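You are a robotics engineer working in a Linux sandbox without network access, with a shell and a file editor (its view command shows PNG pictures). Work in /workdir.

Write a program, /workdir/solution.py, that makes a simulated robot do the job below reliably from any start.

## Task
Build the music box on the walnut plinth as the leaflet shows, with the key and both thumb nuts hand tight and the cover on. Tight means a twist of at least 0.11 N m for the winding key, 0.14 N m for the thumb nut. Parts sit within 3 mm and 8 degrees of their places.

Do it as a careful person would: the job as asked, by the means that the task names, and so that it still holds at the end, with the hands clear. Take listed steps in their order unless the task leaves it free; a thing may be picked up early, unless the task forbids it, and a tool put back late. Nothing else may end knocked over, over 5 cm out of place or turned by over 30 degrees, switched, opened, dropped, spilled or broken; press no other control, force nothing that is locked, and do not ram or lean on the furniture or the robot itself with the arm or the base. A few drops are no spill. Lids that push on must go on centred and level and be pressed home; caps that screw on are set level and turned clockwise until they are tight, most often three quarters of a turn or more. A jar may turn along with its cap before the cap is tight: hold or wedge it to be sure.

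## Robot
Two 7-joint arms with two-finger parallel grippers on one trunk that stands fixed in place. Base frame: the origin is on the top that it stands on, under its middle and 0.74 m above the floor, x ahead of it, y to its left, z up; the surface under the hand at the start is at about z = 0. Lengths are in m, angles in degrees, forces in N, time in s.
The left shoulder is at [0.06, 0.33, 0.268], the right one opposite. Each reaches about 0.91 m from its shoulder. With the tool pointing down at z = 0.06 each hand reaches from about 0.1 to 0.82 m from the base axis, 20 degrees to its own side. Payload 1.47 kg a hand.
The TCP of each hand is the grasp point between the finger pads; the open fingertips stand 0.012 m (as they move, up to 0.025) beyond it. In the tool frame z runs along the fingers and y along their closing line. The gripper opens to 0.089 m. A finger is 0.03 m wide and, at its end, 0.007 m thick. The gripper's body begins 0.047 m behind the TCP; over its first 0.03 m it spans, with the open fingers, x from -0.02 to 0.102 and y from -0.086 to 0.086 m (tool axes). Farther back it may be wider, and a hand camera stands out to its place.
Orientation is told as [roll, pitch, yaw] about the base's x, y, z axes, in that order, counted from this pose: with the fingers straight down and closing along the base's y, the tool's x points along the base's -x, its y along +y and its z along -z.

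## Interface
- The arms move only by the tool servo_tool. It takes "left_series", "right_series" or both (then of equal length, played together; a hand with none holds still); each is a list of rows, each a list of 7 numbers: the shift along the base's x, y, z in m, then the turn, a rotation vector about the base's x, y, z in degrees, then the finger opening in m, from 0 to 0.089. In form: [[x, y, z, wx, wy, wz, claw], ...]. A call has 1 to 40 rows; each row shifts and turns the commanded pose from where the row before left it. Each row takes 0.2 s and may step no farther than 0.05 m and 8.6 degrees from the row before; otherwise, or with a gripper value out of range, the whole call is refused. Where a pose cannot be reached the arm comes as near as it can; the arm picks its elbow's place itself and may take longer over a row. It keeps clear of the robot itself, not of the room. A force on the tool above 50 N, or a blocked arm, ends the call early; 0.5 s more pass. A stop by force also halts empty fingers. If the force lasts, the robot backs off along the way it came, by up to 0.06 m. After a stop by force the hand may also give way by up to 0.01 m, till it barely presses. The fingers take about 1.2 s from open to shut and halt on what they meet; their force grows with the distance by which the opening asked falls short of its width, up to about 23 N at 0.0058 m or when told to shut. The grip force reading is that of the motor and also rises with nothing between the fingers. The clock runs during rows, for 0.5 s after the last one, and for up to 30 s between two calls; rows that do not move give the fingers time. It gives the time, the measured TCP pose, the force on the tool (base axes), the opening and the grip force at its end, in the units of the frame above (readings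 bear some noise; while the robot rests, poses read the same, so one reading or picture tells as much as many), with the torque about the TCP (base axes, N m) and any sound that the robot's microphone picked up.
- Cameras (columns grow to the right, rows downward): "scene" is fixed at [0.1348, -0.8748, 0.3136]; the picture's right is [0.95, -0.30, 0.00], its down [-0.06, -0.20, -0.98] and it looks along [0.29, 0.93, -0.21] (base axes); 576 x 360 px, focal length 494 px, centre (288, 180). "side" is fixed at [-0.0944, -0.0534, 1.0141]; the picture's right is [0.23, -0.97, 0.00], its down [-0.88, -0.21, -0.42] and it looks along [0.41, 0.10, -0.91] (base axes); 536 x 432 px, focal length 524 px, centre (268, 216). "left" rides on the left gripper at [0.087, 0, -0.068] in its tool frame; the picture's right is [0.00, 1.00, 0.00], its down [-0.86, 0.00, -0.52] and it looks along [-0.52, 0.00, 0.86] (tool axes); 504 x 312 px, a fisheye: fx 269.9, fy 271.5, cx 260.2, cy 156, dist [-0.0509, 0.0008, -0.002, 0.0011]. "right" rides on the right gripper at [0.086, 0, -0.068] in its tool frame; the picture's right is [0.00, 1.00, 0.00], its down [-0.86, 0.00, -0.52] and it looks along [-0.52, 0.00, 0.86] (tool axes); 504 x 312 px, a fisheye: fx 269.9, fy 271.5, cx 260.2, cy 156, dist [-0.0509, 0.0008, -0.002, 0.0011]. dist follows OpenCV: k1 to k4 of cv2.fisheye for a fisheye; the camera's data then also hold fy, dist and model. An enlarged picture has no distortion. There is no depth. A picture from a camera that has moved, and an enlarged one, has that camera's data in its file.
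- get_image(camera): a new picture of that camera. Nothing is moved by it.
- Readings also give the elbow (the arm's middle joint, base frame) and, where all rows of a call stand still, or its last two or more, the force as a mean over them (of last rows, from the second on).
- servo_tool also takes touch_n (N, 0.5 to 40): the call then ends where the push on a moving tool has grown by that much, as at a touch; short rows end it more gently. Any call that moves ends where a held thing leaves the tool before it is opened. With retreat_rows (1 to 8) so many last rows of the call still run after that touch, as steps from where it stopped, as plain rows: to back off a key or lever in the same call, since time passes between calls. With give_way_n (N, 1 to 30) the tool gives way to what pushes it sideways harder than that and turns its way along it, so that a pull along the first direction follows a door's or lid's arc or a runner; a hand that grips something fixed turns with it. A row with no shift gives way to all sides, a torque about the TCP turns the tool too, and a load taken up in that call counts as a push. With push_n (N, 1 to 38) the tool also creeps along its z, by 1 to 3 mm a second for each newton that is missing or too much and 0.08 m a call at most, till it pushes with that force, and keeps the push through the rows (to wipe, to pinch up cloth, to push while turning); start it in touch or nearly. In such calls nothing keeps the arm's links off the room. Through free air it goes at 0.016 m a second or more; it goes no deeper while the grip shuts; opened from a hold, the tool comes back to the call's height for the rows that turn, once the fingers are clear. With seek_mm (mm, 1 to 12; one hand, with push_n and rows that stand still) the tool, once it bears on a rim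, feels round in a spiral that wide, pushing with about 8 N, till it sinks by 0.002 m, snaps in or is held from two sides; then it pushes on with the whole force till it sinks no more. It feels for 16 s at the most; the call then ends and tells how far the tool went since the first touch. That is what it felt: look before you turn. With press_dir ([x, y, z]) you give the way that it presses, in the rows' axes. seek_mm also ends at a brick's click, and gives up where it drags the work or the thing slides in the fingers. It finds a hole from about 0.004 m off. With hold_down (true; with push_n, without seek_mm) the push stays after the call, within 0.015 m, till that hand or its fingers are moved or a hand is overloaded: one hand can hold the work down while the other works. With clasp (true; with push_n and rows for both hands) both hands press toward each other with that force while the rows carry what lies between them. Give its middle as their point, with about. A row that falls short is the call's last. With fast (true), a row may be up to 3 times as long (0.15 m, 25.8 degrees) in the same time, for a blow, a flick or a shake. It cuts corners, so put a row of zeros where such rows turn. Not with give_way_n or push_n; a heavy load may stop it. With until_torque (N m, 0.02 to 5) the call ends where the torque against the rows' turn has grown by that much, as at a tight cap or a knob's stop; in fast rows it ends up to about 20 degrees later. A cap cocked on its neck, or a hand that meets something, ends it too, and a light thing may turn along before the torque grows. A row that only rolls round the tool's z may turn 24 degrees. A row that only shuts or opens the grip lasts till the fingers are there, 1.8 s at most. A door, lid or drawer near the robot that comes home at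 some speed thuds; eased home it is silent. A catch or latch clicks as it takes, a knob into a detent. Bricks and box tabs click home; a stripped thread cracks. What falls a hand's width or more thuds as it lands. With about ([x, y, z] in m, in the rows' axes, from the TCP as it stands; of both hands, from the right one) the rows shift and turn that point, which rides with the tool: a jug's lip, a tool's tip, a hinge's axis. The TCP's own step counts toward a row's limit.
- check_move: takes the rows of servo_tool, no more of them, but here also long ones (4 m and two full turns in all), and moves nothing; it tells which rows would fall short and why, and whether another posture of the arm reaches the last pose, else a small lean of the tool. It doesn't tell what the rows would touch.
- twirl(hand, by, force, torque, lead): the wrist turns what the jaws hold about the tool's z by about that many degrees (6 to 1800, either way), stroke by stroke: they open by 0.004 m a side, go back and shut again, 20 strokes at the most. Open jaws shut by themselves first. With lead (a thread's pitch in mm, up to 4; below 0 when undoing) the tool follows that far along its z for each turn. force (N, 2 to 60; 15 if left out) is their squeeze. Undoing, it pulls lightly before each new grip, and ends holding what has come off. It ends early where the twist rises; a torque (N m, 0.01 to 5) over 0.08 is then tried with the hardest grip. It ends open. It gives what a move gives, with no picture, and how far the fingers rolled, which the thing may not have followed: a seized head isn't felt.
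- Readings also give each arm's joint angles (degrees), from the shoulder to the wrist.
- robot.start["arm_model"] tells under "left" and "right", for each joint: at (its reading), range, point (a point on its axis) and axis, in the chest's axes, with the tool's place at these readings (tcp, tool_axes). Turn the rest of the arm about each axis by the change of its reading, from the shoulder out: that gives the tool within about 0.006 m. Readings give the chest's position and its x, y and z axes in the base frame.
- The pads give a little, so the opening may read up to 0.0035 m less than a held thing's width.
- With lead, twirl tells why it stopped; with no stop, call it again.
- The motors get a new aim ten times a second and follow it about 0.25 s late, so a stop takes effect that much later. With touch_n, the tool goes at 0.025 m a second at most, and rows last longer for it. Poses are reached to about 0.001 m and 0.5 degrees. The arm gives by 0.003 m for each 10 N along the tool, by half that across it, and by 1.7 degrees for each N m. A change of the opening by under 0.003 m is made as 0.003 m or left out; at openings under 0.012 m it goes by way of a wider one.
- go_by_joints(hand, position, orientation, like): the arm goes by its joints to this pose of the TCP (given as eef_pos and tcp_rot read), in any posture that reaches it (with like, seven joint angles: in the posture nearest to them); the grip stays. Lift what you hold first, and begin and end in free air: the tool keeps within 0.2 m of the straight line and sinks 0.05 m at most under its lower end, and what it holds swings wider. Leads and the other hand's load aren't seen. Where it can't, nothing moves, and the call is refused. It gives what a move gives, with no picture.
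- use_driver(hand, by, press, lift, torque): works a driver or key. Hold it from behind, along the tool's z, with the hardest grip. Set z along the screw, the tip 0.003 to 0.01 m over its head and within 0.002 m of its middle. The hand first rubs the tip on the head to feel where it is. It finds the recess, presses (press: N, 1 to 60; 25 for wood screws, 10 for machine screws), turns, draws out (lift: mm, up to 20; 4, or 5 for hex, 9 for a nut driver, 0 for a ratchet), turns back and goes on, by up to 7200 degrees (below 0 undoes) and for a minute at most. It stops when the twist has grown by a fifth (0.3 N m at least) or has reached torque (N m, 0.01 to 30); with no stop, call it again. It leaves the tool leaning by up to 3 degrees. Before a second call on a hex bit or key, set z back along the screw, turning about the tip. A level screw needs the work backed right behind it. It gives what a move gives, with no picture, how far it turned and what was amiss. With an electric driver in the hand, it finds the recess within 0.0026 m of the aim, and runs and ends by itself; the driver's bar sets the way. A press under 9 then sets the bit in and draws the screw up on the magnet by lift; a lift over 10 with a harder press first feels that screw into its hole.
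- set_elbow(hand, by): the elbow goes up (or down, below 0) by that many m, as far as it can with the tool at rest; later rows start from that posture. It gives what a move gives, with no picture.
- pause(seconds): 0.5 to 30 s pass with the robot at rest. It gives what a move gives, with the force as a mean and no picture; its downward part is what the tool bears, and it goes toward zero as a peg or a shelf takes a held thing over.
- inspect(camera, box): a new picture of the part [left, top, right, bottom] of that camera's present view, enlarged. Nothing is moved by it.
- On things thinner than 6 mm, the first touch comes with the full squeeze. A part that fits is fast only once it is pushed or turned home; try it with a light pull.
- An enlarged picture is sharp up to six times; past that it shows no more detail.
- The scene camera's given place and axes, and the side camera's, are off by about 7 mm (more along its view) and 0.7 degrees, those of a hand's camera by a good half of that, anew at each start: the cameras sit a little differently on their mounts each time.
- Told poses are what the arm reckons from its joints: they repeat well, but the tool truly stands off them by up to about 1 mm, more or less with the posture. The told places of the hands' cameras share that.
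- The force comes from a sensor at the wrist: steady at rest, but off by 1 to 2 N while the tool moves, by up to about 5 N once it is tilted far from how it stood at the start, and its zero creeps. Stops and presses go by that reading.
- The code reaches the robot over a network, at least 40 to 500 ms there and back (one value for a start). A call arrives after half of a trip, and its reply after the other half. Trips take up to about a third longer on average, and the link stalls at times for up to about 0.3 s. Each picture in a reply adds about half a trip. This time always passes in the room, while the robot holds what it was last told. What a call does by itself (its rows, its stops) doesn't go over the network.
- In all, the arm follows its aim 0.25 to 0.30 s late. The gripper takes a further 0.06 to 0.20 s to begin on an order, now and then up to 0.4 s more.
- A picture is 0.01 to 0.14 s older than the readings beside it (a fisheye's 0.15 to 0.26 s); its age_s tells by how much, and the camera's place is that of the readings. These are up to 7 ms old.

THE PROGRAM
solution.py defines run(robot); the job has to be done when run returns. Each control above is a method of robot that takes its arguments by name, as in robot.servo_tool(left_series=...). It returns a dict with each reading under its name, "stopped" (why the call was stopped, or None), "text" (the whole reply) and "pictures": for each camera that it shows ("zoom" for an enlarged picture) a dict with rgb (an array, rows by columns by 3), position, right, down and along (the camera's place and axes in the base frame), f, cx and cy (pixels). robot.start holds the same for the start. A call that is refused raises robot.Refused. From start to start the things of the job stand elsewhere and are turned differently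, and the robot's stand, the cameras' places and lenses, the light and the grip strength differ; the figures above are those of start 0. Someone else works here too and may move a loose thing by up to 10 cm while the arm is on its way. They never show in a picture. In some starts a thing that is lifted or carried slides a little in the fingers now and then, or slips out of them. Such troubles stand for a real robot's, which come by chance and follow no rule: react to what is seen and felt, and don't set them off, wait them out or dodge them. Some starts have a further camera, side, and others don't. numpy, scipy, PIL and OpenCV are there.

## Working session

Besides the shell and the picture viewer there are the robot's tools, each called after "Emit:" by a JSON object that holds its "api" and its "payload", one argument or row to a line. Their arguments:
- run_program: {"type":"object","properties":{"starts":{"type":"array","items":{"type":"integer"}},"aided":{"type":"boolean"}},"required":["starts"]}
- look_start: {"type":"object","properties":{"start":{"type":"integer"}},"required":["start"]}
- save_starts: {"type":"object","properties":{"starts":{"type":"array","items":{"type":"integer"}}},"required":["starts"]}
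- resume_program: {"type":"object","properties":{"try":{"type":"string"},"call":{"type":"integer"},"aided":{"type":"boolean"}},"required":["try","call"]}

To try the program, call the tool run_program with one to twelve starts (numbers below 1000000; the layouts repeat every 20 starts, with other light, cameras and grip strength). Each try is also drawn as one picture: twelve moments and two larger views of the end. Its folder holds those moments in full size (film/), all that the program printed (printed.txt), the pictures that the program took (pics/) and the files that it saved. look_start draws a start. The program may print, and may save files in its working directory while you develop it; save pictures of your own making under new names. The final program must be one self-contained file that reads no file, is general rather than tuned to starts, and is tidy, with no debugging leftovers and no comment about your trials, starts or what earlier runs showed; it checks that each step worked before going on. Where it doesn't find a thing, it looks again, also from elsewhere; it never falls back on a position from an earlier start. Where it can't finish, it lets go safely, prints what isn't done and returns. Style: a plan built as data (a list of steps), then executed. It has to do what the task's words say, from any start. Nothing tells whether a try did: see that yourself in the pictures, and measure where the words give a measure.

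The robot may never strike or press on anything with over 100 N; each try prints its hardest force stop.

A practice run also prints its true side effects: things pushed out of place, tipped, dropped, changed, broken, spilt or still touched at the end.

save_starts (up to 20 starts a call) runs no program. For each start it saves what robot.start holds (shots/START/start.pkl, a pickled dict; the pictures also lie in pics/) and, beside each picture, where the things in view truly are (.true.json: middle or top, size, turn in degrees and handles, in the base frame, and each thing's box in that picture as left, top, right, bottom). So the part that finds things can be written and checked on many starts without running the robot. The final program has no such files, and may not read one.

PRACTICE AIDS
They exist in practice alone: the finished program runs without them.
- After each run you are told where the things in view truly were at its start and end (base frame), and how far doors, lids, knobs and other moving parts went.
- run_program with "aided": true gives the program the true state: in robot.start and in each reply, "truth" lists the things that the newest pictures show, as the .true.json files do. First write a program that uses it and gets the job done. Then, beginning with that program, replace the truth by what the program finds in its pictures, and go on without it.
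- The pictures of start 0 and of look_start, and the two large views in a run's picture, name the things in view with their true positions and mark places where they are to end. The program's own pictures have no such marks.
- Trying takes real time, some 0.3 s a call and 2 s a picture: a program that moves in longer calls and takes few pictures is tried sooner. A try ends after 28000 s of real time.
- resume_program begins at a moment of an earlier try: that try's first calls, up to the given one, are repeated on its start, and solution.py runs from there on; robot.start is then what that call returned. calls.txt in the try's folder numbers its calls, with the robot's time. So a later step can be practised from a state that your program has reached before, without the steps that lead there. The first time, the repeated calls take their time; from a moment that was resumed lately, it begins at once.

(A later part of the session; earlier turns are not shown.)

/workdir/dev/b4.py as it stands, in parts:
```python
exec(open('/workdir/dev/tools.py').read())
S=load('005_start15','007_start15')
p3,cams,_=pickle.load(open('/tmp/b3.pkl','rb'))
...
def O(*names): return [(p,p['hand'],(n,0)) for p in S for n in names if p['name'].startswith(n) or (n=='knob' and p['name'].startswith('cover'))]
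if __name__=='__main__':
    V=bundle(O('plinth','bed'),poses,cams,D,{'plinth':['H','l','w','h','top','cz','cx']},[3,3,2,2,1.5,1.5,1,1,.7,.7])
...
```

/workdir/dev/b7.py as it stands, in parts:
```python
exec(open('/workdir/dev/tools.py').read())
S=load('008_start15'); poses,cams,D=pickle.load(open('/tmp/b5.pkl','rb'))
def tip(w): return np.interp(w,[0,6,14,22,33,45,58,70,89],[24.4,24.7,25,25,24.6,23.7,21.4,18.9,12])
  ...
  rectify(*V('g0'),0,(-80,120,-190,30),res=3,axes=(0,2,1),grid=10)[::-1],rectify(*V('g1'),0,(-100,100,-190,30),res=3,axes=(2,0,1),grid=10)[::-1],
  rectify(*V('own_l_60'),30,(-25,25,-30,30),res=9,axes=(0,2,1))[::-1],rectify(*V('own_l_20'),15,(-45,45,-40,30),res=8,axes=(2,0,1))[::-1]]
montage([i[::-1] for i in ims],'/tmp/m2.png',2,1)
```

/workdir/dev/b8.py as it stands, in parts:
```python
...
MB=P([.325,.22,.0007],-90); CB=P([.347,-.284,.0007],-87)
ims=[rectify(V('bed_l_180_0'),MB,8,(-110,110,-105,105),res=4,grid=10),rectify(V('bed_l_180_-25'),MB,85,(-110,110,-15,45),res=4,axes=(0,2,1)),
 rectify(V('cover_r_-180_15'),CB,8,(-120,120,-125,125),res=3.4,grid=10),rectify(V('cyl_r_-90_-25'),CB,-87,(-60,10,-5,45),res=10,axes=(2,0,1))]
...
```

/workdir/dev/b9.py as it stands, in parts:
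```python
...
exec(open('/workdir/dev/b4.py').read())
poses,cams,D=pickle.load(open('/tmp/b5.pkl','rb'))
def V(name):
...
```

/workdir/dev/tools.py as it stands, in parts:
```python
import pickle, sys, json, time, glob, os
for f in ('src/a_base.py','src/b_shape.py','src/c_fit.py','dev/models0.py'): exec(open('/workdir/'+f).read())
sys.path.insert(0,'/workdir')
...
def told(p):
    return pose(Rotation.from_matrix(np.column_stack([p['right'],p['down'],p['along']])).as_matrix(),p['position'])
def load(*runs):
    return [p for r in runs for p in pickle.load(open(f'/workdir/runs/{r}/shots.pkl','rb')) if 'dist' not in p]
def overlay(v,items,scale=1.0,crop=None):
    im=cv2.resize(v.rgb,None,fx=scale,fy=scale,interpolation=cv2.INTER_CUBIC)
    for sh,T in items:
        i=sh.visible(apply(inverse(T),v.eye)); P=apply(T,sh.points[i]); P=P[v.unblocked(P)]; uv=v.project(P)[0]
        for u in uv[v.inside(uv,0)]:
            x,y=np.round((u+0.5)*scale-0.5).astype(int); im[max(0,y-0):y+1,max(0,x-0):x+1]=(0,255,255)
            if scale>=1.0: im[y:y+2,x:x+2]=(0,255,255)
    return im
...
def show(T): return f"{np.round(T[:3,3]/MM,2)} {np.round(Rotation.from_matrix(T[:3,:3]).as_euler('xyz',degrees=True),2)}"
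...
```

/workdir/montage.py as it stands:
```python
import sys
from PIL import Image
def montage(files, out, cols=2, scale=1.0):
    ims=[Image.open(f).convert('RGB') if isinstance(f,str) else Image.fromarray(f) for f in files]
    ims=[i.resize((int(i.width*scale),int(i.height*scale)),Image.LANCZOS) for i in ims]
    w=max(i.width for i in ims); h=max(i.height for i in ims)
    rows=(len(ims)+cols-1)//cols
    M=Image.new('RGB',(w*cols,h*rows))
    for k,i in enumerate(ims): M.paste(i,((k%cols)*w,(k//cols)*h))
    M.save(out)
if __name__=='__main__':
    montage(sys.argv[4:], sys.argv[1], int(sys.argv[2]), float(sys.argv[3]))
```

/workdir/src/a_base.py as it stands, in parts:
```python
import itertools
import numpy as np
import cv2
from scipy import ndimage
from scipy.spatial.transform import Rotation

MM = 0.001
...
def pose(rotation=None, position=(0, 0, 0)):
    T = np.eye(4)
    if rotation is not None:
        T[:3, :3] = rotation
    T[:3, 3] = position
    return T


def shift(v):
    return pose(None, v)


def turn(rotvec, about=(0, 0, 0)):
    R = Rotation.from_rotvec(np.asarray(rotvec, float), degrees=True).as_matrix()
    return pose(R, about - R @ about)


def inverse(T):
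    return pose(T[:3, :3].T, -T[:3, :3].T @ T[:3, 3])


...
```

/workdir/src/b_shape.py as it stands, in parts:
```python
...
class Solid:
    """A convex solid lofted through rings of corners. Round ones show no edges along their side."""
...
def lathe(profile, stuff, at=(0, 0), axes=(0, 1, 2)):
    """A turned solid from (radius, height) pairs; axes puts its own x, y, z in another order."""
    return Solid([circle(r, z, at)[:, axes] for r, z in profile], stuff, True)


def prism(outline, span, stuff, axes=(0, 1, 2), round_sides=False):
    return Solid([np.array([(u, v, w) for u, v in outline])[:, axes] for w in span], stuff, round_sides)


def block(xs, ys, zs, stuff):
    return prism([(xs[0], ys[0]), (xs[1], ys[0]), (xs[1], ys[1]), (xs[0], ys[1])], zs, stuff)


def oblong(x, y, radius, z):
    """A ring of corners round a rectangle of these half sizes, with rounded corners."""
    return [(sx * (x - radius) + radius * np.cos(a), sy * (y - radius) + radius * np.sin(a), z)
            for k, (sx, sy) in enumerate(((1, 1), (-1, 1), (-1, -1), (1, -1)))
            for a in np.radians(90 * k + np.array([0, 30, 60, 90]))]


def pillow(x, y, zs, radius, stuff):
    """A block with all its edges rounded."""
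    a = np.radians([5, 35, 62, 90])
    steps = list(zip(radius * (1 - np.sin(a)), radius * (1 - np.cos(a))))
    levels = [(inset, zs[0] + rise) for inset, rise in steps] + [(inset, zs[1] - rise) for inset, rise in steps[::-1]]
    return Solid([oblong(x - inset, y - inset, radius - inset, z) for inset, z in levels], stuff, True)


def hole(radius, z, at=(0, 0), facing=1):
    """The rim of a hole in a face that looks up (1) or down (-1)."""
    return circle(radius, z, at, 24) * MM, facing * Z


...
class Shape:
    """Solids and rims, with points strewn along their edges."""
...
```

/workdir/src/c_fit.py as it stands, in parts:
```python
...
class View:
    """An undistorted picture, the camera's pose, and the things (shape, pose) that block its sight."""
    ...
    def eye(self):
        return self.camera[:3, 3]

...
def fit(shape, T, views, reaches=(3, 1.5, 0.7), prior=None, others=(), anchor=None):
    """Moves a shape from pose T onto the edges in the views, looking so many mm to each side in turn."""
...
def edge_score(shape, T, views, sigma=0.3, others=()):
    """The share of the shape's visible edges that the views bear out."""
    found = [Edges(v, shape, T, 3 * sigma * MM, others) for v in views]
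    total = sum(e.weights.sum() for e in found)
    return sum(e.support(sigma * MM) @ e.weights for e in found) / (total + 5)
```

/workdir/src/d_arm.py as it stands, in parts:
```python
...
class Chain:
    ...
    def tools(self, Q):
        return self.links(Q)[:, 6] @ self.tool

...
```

View /tmp/m2.png

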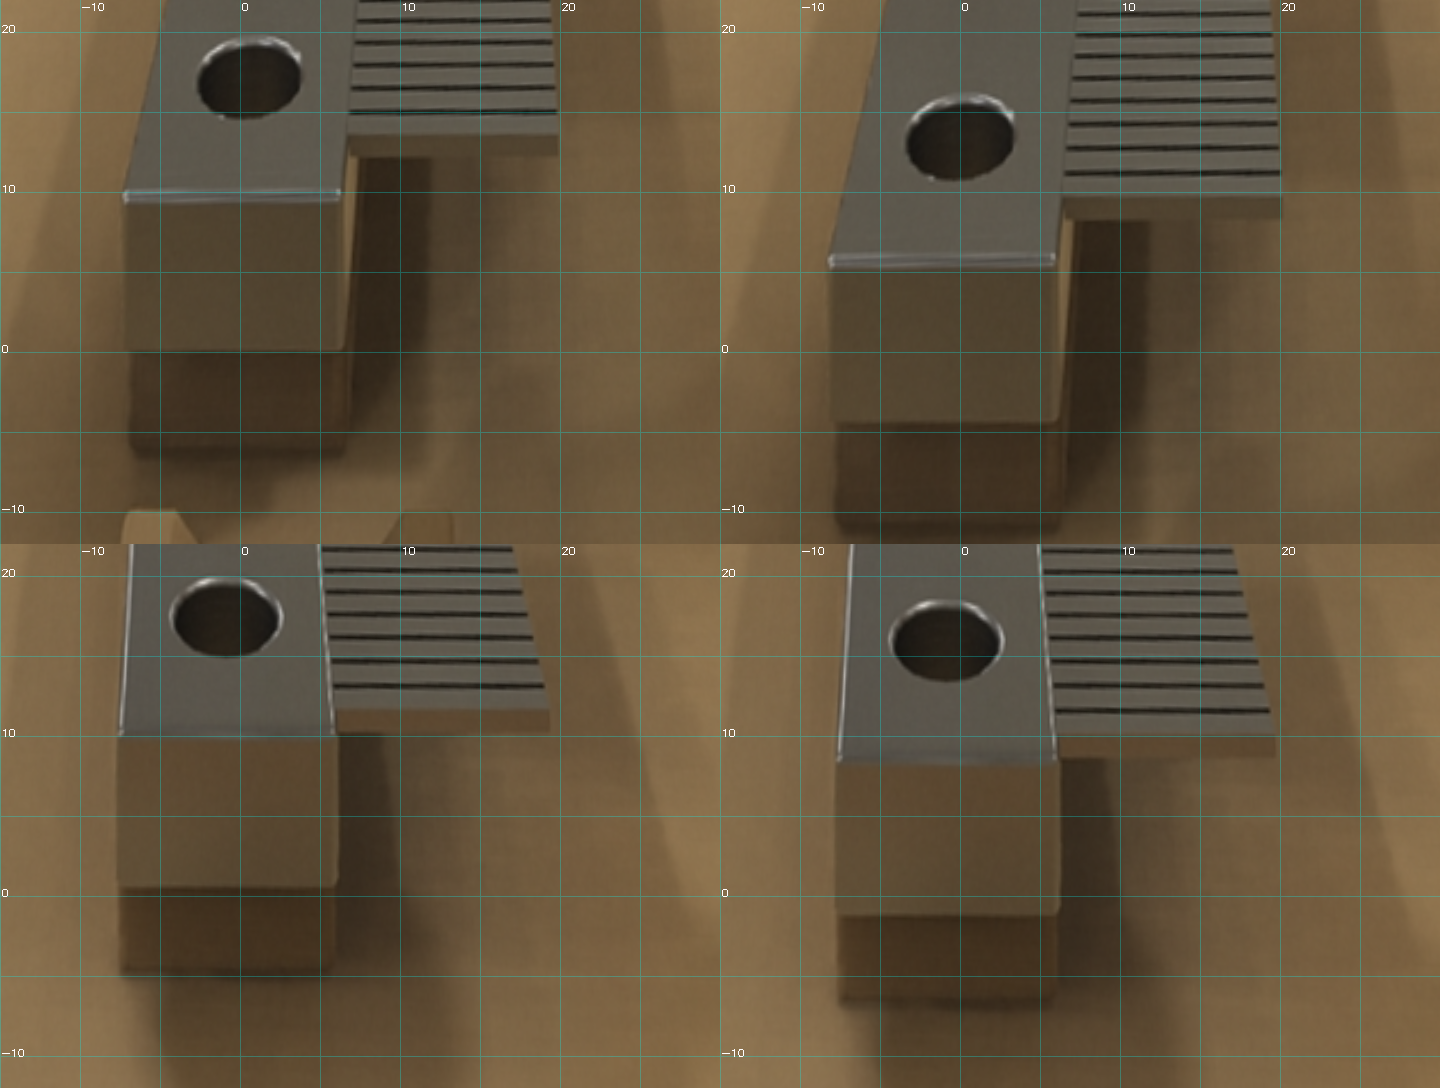

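View /tmp/m.png

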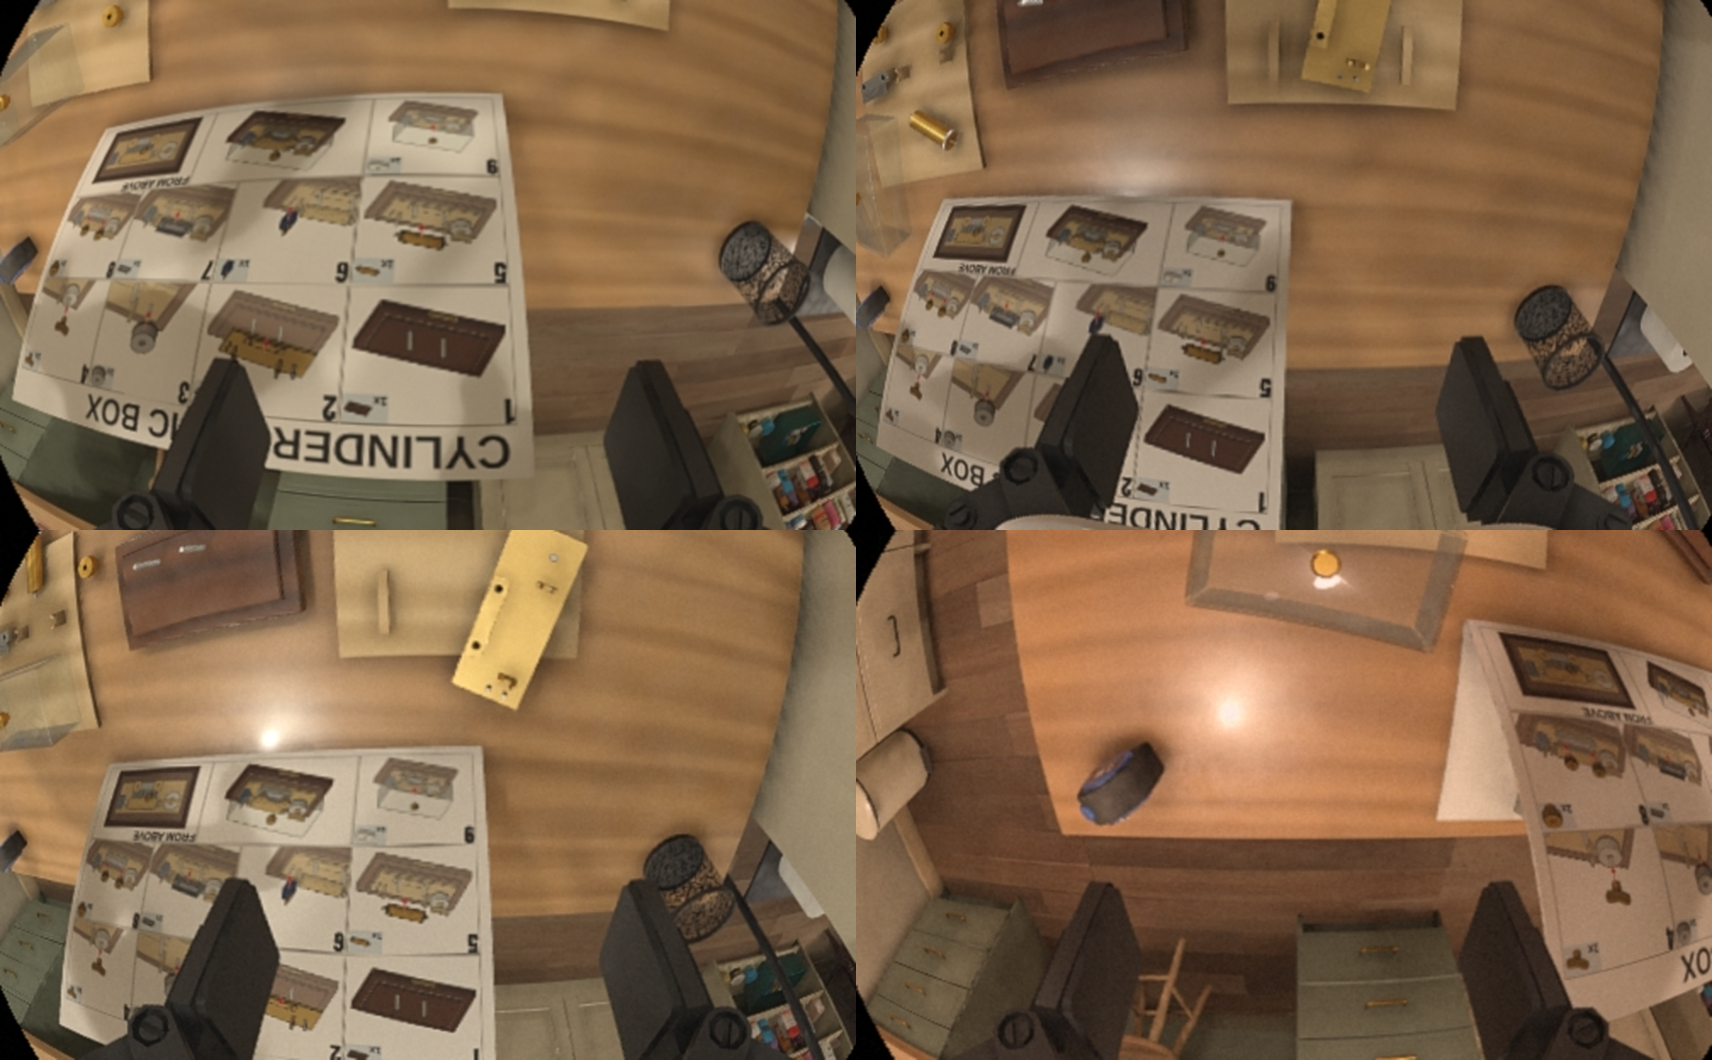

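```bash
cd /workdir; git init -q 2>/dev/null; mv src/c_fit.py src/d_fit.py; mv src/d_arm.py src/f_arm.py; sed -i "s#'src/c_fit.py'#'src/c_parts.py','src/d_fit.py'#" dev/tools.py
cat > src/c_parts.py <<'EOF'


# ---------------------------------------------------------------------------
# The parts of the music box and what stands round them (mm)
# ---------------------------------------------------------------------------

STUDS = ((-14, -21), (36, -21))
ARBOR = (-54, 8)
ALONG_X, ALONG_Y = (2, 0, 1), (0, 2, 1)


def peg(radius, zs, at):
    return lathe([(radius, zs[0]), (radius, zs[1] - 1), (radius - 1, zs[1])], 'steel', at)


def fork(x, y, foot, slot, stuff):
    prongs = [[(y + s * u, slot + v) for u, v in ((3, 0), (8, 0), (8, 10), (5.6, 10), (3, 6))] for s in (1, -1)]
    return [block((x - 2, x + 2), (y - 8, y + 8), (foot, slot), stuff)] + [
        prism(prong, (x - 2, x + 2), stuff, ALONG_X) for prong in prongs]


def rectangle(x, y, z):
    return [(x, y, z), (-x, y, z), (-x, -y, z), (x, -y, z)]


def plinth_shape():
    platform = Solid([rectangle(81, 41, 18), rectangle(81, 41, 22), rectangle(79, 39, 24)], 'walnut')
    return Shape([pillow(95, 55, (3, 18), 3, 'walnut'), platform] + [peg(3, (24, 60), at) for at in STUDS], spacing=1.5)


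def bedplate_shape():
    solids = [block((-75, 75), (-29, 29), (0, 6), 'brass'), block((-23.9, 45.9), (-27.9, -14.1), (6, 10.8), 'brass'),
              peg(3, (6, 30), ARBOR), peg(2, (6, 14), (66, 1)), peg(2, (6, 14), (66, 15))]
    solids += fork(-30, 12, 6, 19, 'brass') + fork(52, 12, 6, 19, 'brass')
    return Shape(solids, [hole(3.4, 10.8, at) for at in STUDS] + [hole(3.4, 0, at, -1) for at in STUDS], 1.2)


def barrel_shape():
    return Shape([lathe([(17, 0), (17, 3)], 'brass'), lathe([(16.55, 3), (16.55, 16)], 'steel')],
                 [hole(4.15, 16), hole(4.15, 0, facing=-1)], 0.7)


def key_shape():
    wing = np.array([(0, 10), (2, 10), (16.1, 12.9), (16.7, 15.2), (16.5, 21), (13.6, 22.9), (0, 19.7)])
    return Shape([lathe([(6, 0), (6, 10)], 'brass')] + [
        prism(wing * (s, 1), (-2.4, 2.4), 'brass', ALONG_Y, True) for s in (1, -1)], [hole(3.9, 0, facing=-1)], 0.5)


def cylinder_shape():
    pieces = [([(10.8, -32), (10.8, 34.6)], 'brass'), ([(12.3, -35), (12.3, -32)], 'steel'),
              ([(4, -38), (4, 38)], 'brass'), ([(2, -44), (2.5, -43.5), (2.5, 43.5), (2, 44)], 'steel')]
    return Shape([lathe(profile, stuff, axes=ALONG_X) for profile, stuff in pieces], spacing=0.8)


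def governor_shape():
    return Shape([block((-6.9, 6.9), (-12.9, 12.9), zs, 'blue') for zs in ((0, 9.85), (10.15, 19.6))] + [
        lathe([(1.5, 19.6), (1.5, 34)], 'steel'), block((-1, 1), (-10.9, 10.9), (24, 32.6), 'brass')], spacing=0.7)


def comb_shape():
    return Shape([block((-34.85, 34.85), (-6.85, 6.85), (0, 10), 'steel'), block((-29.9, 32.9), (6.85, 20.8), (8.5, 10), 'steel')],
                 [hole(3.55, z, (x, 0), facing) for x in (-25, 25) for z, facing in ((10, 1), (0, -1))])


def nut_shape():
    return Shape([lathe([(6.5, 0), (6.5, 8)], 'brass'), lathe([(11.05, 8), (11.05, 18)], 'brass')],
                 [hole(3.25, 18), hole(3.5, 0, facing=-1)], 0.5)


def cover_shape():
    shell = Solid([oblong(85, 45, 4, 0), oblong(85, 45, 4, 59), oblong(84.2, 44.2, 3.5, 61), oblong(82, 42, 2, 62)], 'clear', True)
    knob = [lathe([(4.8, 62), (4.8, 67)], 'brass'), lathe([(8.9, 67), (8.9, 75), (7, 77)], 'brass')]
    inner_rim = np.array(rectangle(82.5, 42.5, 0)) * MM, np.array([-Y, X, Y, -X])
    return Shape([shell] + knob, [inner_rim])


def movement_board_shape():
    rails = [block((x - 3, x + 3), (22, 74), (8, 17), 'board') for x in (-52, 52)]
    return Shape([block((-100, 100), (-95, 95), (0, 8), 'board'), lathe([(11, 8), (11, 12)], 'board', (66, -48))] + rails,
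                 [hole(7, 12, (66, -48))], 2)


def cover_board_shape():
    solids = [block((-110, 110), (-115, 115), (0, 8), 'board'), block((26, 90), (-35, -21), (8, 16), 'board')]
    return Shape(solids + fork(-86, -22, 8, 21, 'board') + fork(-4, -22, 8, 21, 'board'), spacing=2)


def leaflet_shape():
    return Shape([prism([(-96, 0), (96, 0), (90, 265)], (-210, 210), 'paper', ALONG_X)], spacing=6)


def turns(axis, count):
    return [turn(axis * 360 * k / count) for k in range(count)]


def lying(rotvec, height):
    return shift(Z * height * MM) @ turn(rotvec)


@dataclass(frozen=True)
class Grip:
    """The fingers close along 'across' on the point 'at', their tips reaching 'depth' past it (mm)."""
    at: tuple
    across: tuple
    width: float
    depth: float


@dataclass(eq=False)
class Kind:
    """A shape, how it is gripped, the turns that leave it the same, and the ways it can lie on a flat."""
    shape: Shape
    grips: tuple = ()
    axis: np.ndarray = None
    folds: int = 1
    rests: tuple = (np.eye(4),)

    @property
    def twins(self):
        return turns(Z if self.axis is None else self.axis, self.folds)


ROUND = 24
PLINTH = Kind(plinth_shape())
BEDPLATE = Kind(bedplate_shape(), (Grip((2, 0, 3), (0, 1, 0), 58, 2.3),))
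BARREL = Kind(barrel_shape(), (Grip((0, 0, 10), (0, 1, 0), 33, 6),), Z, ROUND)
KEY = Kind(key_shape(), (Grip((0, 0, 17), (0, 1, 0), 5, 5), Grip((0, 0, 17.5), (1, 0, 0), 33.5, 6)), Z, 2,
           (lying(X * 105, 8.4), np.eye(4)))
CYLINDER = Kind(cylinder_shape(), (Grip((0, 0, 0), (0, 1, 0), 22, 8),), X, ROUND, (lying(X * 0, 11),))
GOVERNOR = Kind(governor_shape(), (Grip((0, 0, 13), (0, 1, 0), 26, 7),), Z, 2, (np.eye(4), lying(Y * 90, 7)))
COMB = Kind(comb_shape(), (Grip((0, 0, 5.5), (1, 0, 0), 70, 4.5),))
NUT = Kind(nut_shape(), (Grip((0, 0, 14), (0, 1, 0), 22, 6),), Z, ROUND)
COVER = Kind(cover_shape(), tuple(Grip((0, 0, 72), across, 18, 7.5) for across in ((0, 1, 0), (1, 0, 0))), Z, 2)
MOVEMENT_BOARD = Kind(movement_board_shape())
COVER_BOARD = Kind(cover_board_shape())
LEAFLET = Kind(leaflet_shape())


def fingertip(opening):
    """How far the fingertips stand beyond the TCP at this opening (both in mm)."""
    return np.interp(opening, (0, 14, 22, 33, 45, 58, 70, 89), (24.4, 25, 25, 24.6, 23.7, 21.4, 18.9, 12))


@functools.lru_cache(None)
def gripper_shape(opening):
    """The gripper in the tool frame at an opening in whole mm. Its camera does not hide things from itself."""
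    pad, tip = opening / 2, fingertip(opening)
    out, back = (np.interp(opening, (0, 20, 58, 89), v) for v in ((50, 58, 74, 86), (-46, -48, -56, -66)))
    solids = [Solid([rectangle(20, 48, -47), rectangle(37, 50, -140), rectangle(40, 40, -190)], 'robot'),
              block((-56, -30), (-18, 18), (-115, -75), 'robot'),
              prism([(96, -62), (109, -85), (85, -101), (35, -130), (35, -118), (71, -76)], (-14, 14), 'clear', ALONG_Y)]
    for s in (1, -1):
        link = [(pad, tip - 40), (pad + 17, tip - 42), (out, back), (out, back - 12), (45, -92), (0.75 * pad, -50)]
        solids += [block((-15.3, 15.3), (s * pad, s * (pad + 7)), (tip - 40, tip), 'robot'),
                   block((-14, 14), (s * (pad + 7), s * (pad + 13)), (tip - 42, tip - 15), 'robot'),
                   prism(cv2.convexHull(np.float32(link))[:, 0] * (s, 1), (-16, 16), 'robot', ALONG_X)]
    return Shape(solids, spacing=2.5)
EOF
python3 - <<'EOF'
s=open('src/a_base.py').read()
s=s.replace("import itertools\nimport numpy as np\nimport cv2\nfrom scipy import ndimage\n","import functools\nimport itertools\nfrom dataclasses import dataclass\n\nimport cv2\nimport numpy as np\nfrom scipy import ndimage\nfrom scipy.optimize import least_squares\n")
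open('src/a_base.py','w').write(s)
EOF
cat > dev/b10.py <<'EOF'
__name__='__main__'
exec(open('/workdir/dev/tools.py').read())
S=load('005_start15','007_start15'); G=load('008_start15')
poses,cams,D=pickle.load(open('/tmp/b5.pkl','rb'))
def V(name,S=S):
    p=[p for p in S if p['name']==name][0]; return View(p,told(p)@cams[p['hand']])
def P(c,yaw): return shift(c)@turn([0,0,yaw])
MB=P([.325,.22,.0007],-90); CB=P([.3472,-.2836,.0007],-86.5)
ims=[]
for n,K,T in(('cover',COVER,P([.4092,-.2793,.0086],-86.5)),('comb',COMB,poses['comb',0]),('key',KEY,poses['key',0]),('barrel',BARREL,poses['barrel',0]),('gov',GOVERNOR,poses['gov',0]),('cyl',CYLINDER,poses['cyl',0]),('nut',NUT,poses['nut',0])):
    vs=[V(p['name']) for p in S if p['name'].startswith(n)]
    t=time.time(); T=fit(K.shape,T,vs,(1.5,1,.7)); print(n,show(T),edge_score(K.shape,T,vs),time.time()-t,len(K.shape.points),len(K.shape.frame))
    for v in vs:
        T1=fit(K.shape,T,[v],(1.5,1,.7)); print('    ',show(inverse(T)@T1),'%.2f'%edge_score(K.shape,T1,[v]))
    if n in('cover','comb','key'): ims+=[overlay(v,[(K.shape,T)]) for v in vs[:2]]
ims.append(overlay(V('bed_l_180_-25'),[(MOVEMENT_BOARD.shape,MB)]))
ims.append(overlay(V('cover_r_0_0'),[(COVER_BOARD.shape,CB)]))
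ims.append(overlay(V('comb_r_0_0'),[(COVER_BOARD.shape,CB)]))
ims.append(overlay(V('wide_r_0_25'),[(LEAFLET.shape,P([.59,0,0],-88)),(COVER_BOARD.shape,CB),(MOVEMENT_BOARD.shape,MB)]))
for n in('own_l_60','own_r_20'):
    p=[p for p in G if p['name']==n][0]; ims.append(overlay(V(n,G),[(gripper_shape(round(p['width']*1e3)),pose(p['tcp'][1],p['tcp'][0]))]))
montage(ims,'/tmp/m2.png',4,0.9)
EOF
python3 dev/b10.py
```

```text
cover [ 409.26 -279.32    8.52] [ -0.36   0.02 -86.56] 0.39009880170008365 0.0892786979675293 4284 1596
     [ 0.14  1.02 -0.79] [ 0.75 -0.09  0.04] 0.72
     [ 0.02  0.41 -0.76] [ 0.72 -0.06  0.02] 0.60
     [ 0.21 -0.04 -1.27] [0.45 0.54 0.12] 0.57
     [-0.3  -0.71 -1.52] [-0.51  0.02 -0.04] 0.55
     [-1.52 -0.75 -1.73] [ 0.43 -0.37  0.14] 0.56
comb [ 322.72 -342.83   16.73] [  0.38  -0.04 -86.54] 0.582637981672371 0.05144858360290527 784 336
     [ 0.13  0.8  -0.59] [2.7  0.04 0.  ] 0.75
     [ 0.03  0.6  -0.63] [ 0.45 -0.47 -0.25] 0.81
     [ 0.78 -0.3  -0.94] [-0.17 -0.18  0.01] 0.71
     [-0.43 -0.34 -1.16] [ 0.74  0.69 -0.29] 0.71
     [-1.5  -0.72 -1.  ] [-0.47  0.31  0.2 ] 0.71
key [392.71 103.16   9.25] [105.    -0.18 -14.78] 0.6580883468443398 0.08300185203552246 1372 232
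     [ 0.16 -0.31  0.16] [ 0.76 -0.49  0.54] 0.69
     [0.25 0.13 0.1 ] [-0.21 -0.18 -0.25] 0.70
     [ 0.22  0.04 -0.6 ] [ 1.09 -0.28  0.19] 0.71
     [-0.17  0.1  -0.32] [ 1.89  0.39 -0.77] 0.70
     [ 0.02 -0.04 -0.02] [ 0.37  0.08 -0.66] 0.71
     [ 0.16 -0.    0.27] [ 0.44 -0.31  0.24] 0.72
     [-0.02  0.17 -0.86] [ 0.42 -0.4  -0.08] 0.76
barrel [301.18 198.96   8.89] [ 0.07 -0.12 -2.9 ] 0.6490567289335579 0.08762478828430176 1472 392
     [ 0.6  -0.02 -0.06] [-0.1  -1.99 -0.51] 0.83
     [-0.21 -0.22  0.23] [-0.09 -0.06  0.52] 0.66
     [-0.15 -0.17  0.1 ] [-0.04 -0.02 -0.9 ] 0.66
     [-0.14 -0.06 -0.09] [ 0.2   0.06 -0.21] 0.64
     [-0.23 -0.05 -0.27] [-0.03  0.01 -0.1 ] 0.63
     [-0.39 -0.37 -0.26] [-0.1   0.04 -0.04] 0.68
gov [163.09 195.92   0.71] [  0.11  -0.34 -13.29] 0.6906304170623135 0.059316158294677734 1488 228
     [ 0.05 -0.03 -0.4 ] [ 0.08 -0.17  0.15] 0.71
     [-0.01  0.78  0.14] [0.46 0.16 0.35] 0.73
     [-0.62  0.18 -0.78] [-0.21  0.2  -0.1 ] 0.73
     [-0.23  0.04  0.1 ] [-0.21  1.06  0.47] 0.77
     [ 0.07 -0.2  -0.  ] [ 0.8  -0.12 -0.49] 0.72
cyl [ 322.27 -239.61   24.46] [ -1.25  -0.17 -86.51] 0.5440673651444382 0.10210013389587402 9952 2048
     [-0.19 -0.17 -0.14] [0.7  0.33 0.08] 0.67
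     [ 0.11  0.2  -0.17] [-0.13  0.1  -0.02] 0.67
     [-0.89  0.13  0.44] [1.92 0.14 0.11] 0.38
     [-0.12 -0.07 -0.42] [ 2.39 -0.7   0.27] 0.62
     [ 0.29 -0.11  0.24] [ 1.99 -0.15 -0.04] 0.45
nut [ 264.22 -328.37    8.68] [-0.07 -0.06  6.31] 0.6755238861681649 0.049775123596191406 1696 368
     [ 0.96 -0.17 -0.  ] [-0.44 -3.23 -2.21] 0.63
     [-0.38 -0.21  0.21] [0.64 0.37 1.36] 0.84
     [ 0.3  -0.06 -0.1 ] [ 0.03 -0.15 -0.62] 0.76
     [-0.05 -0.11  0.16] [-0.01  0.25 -0.74] 0.75
```

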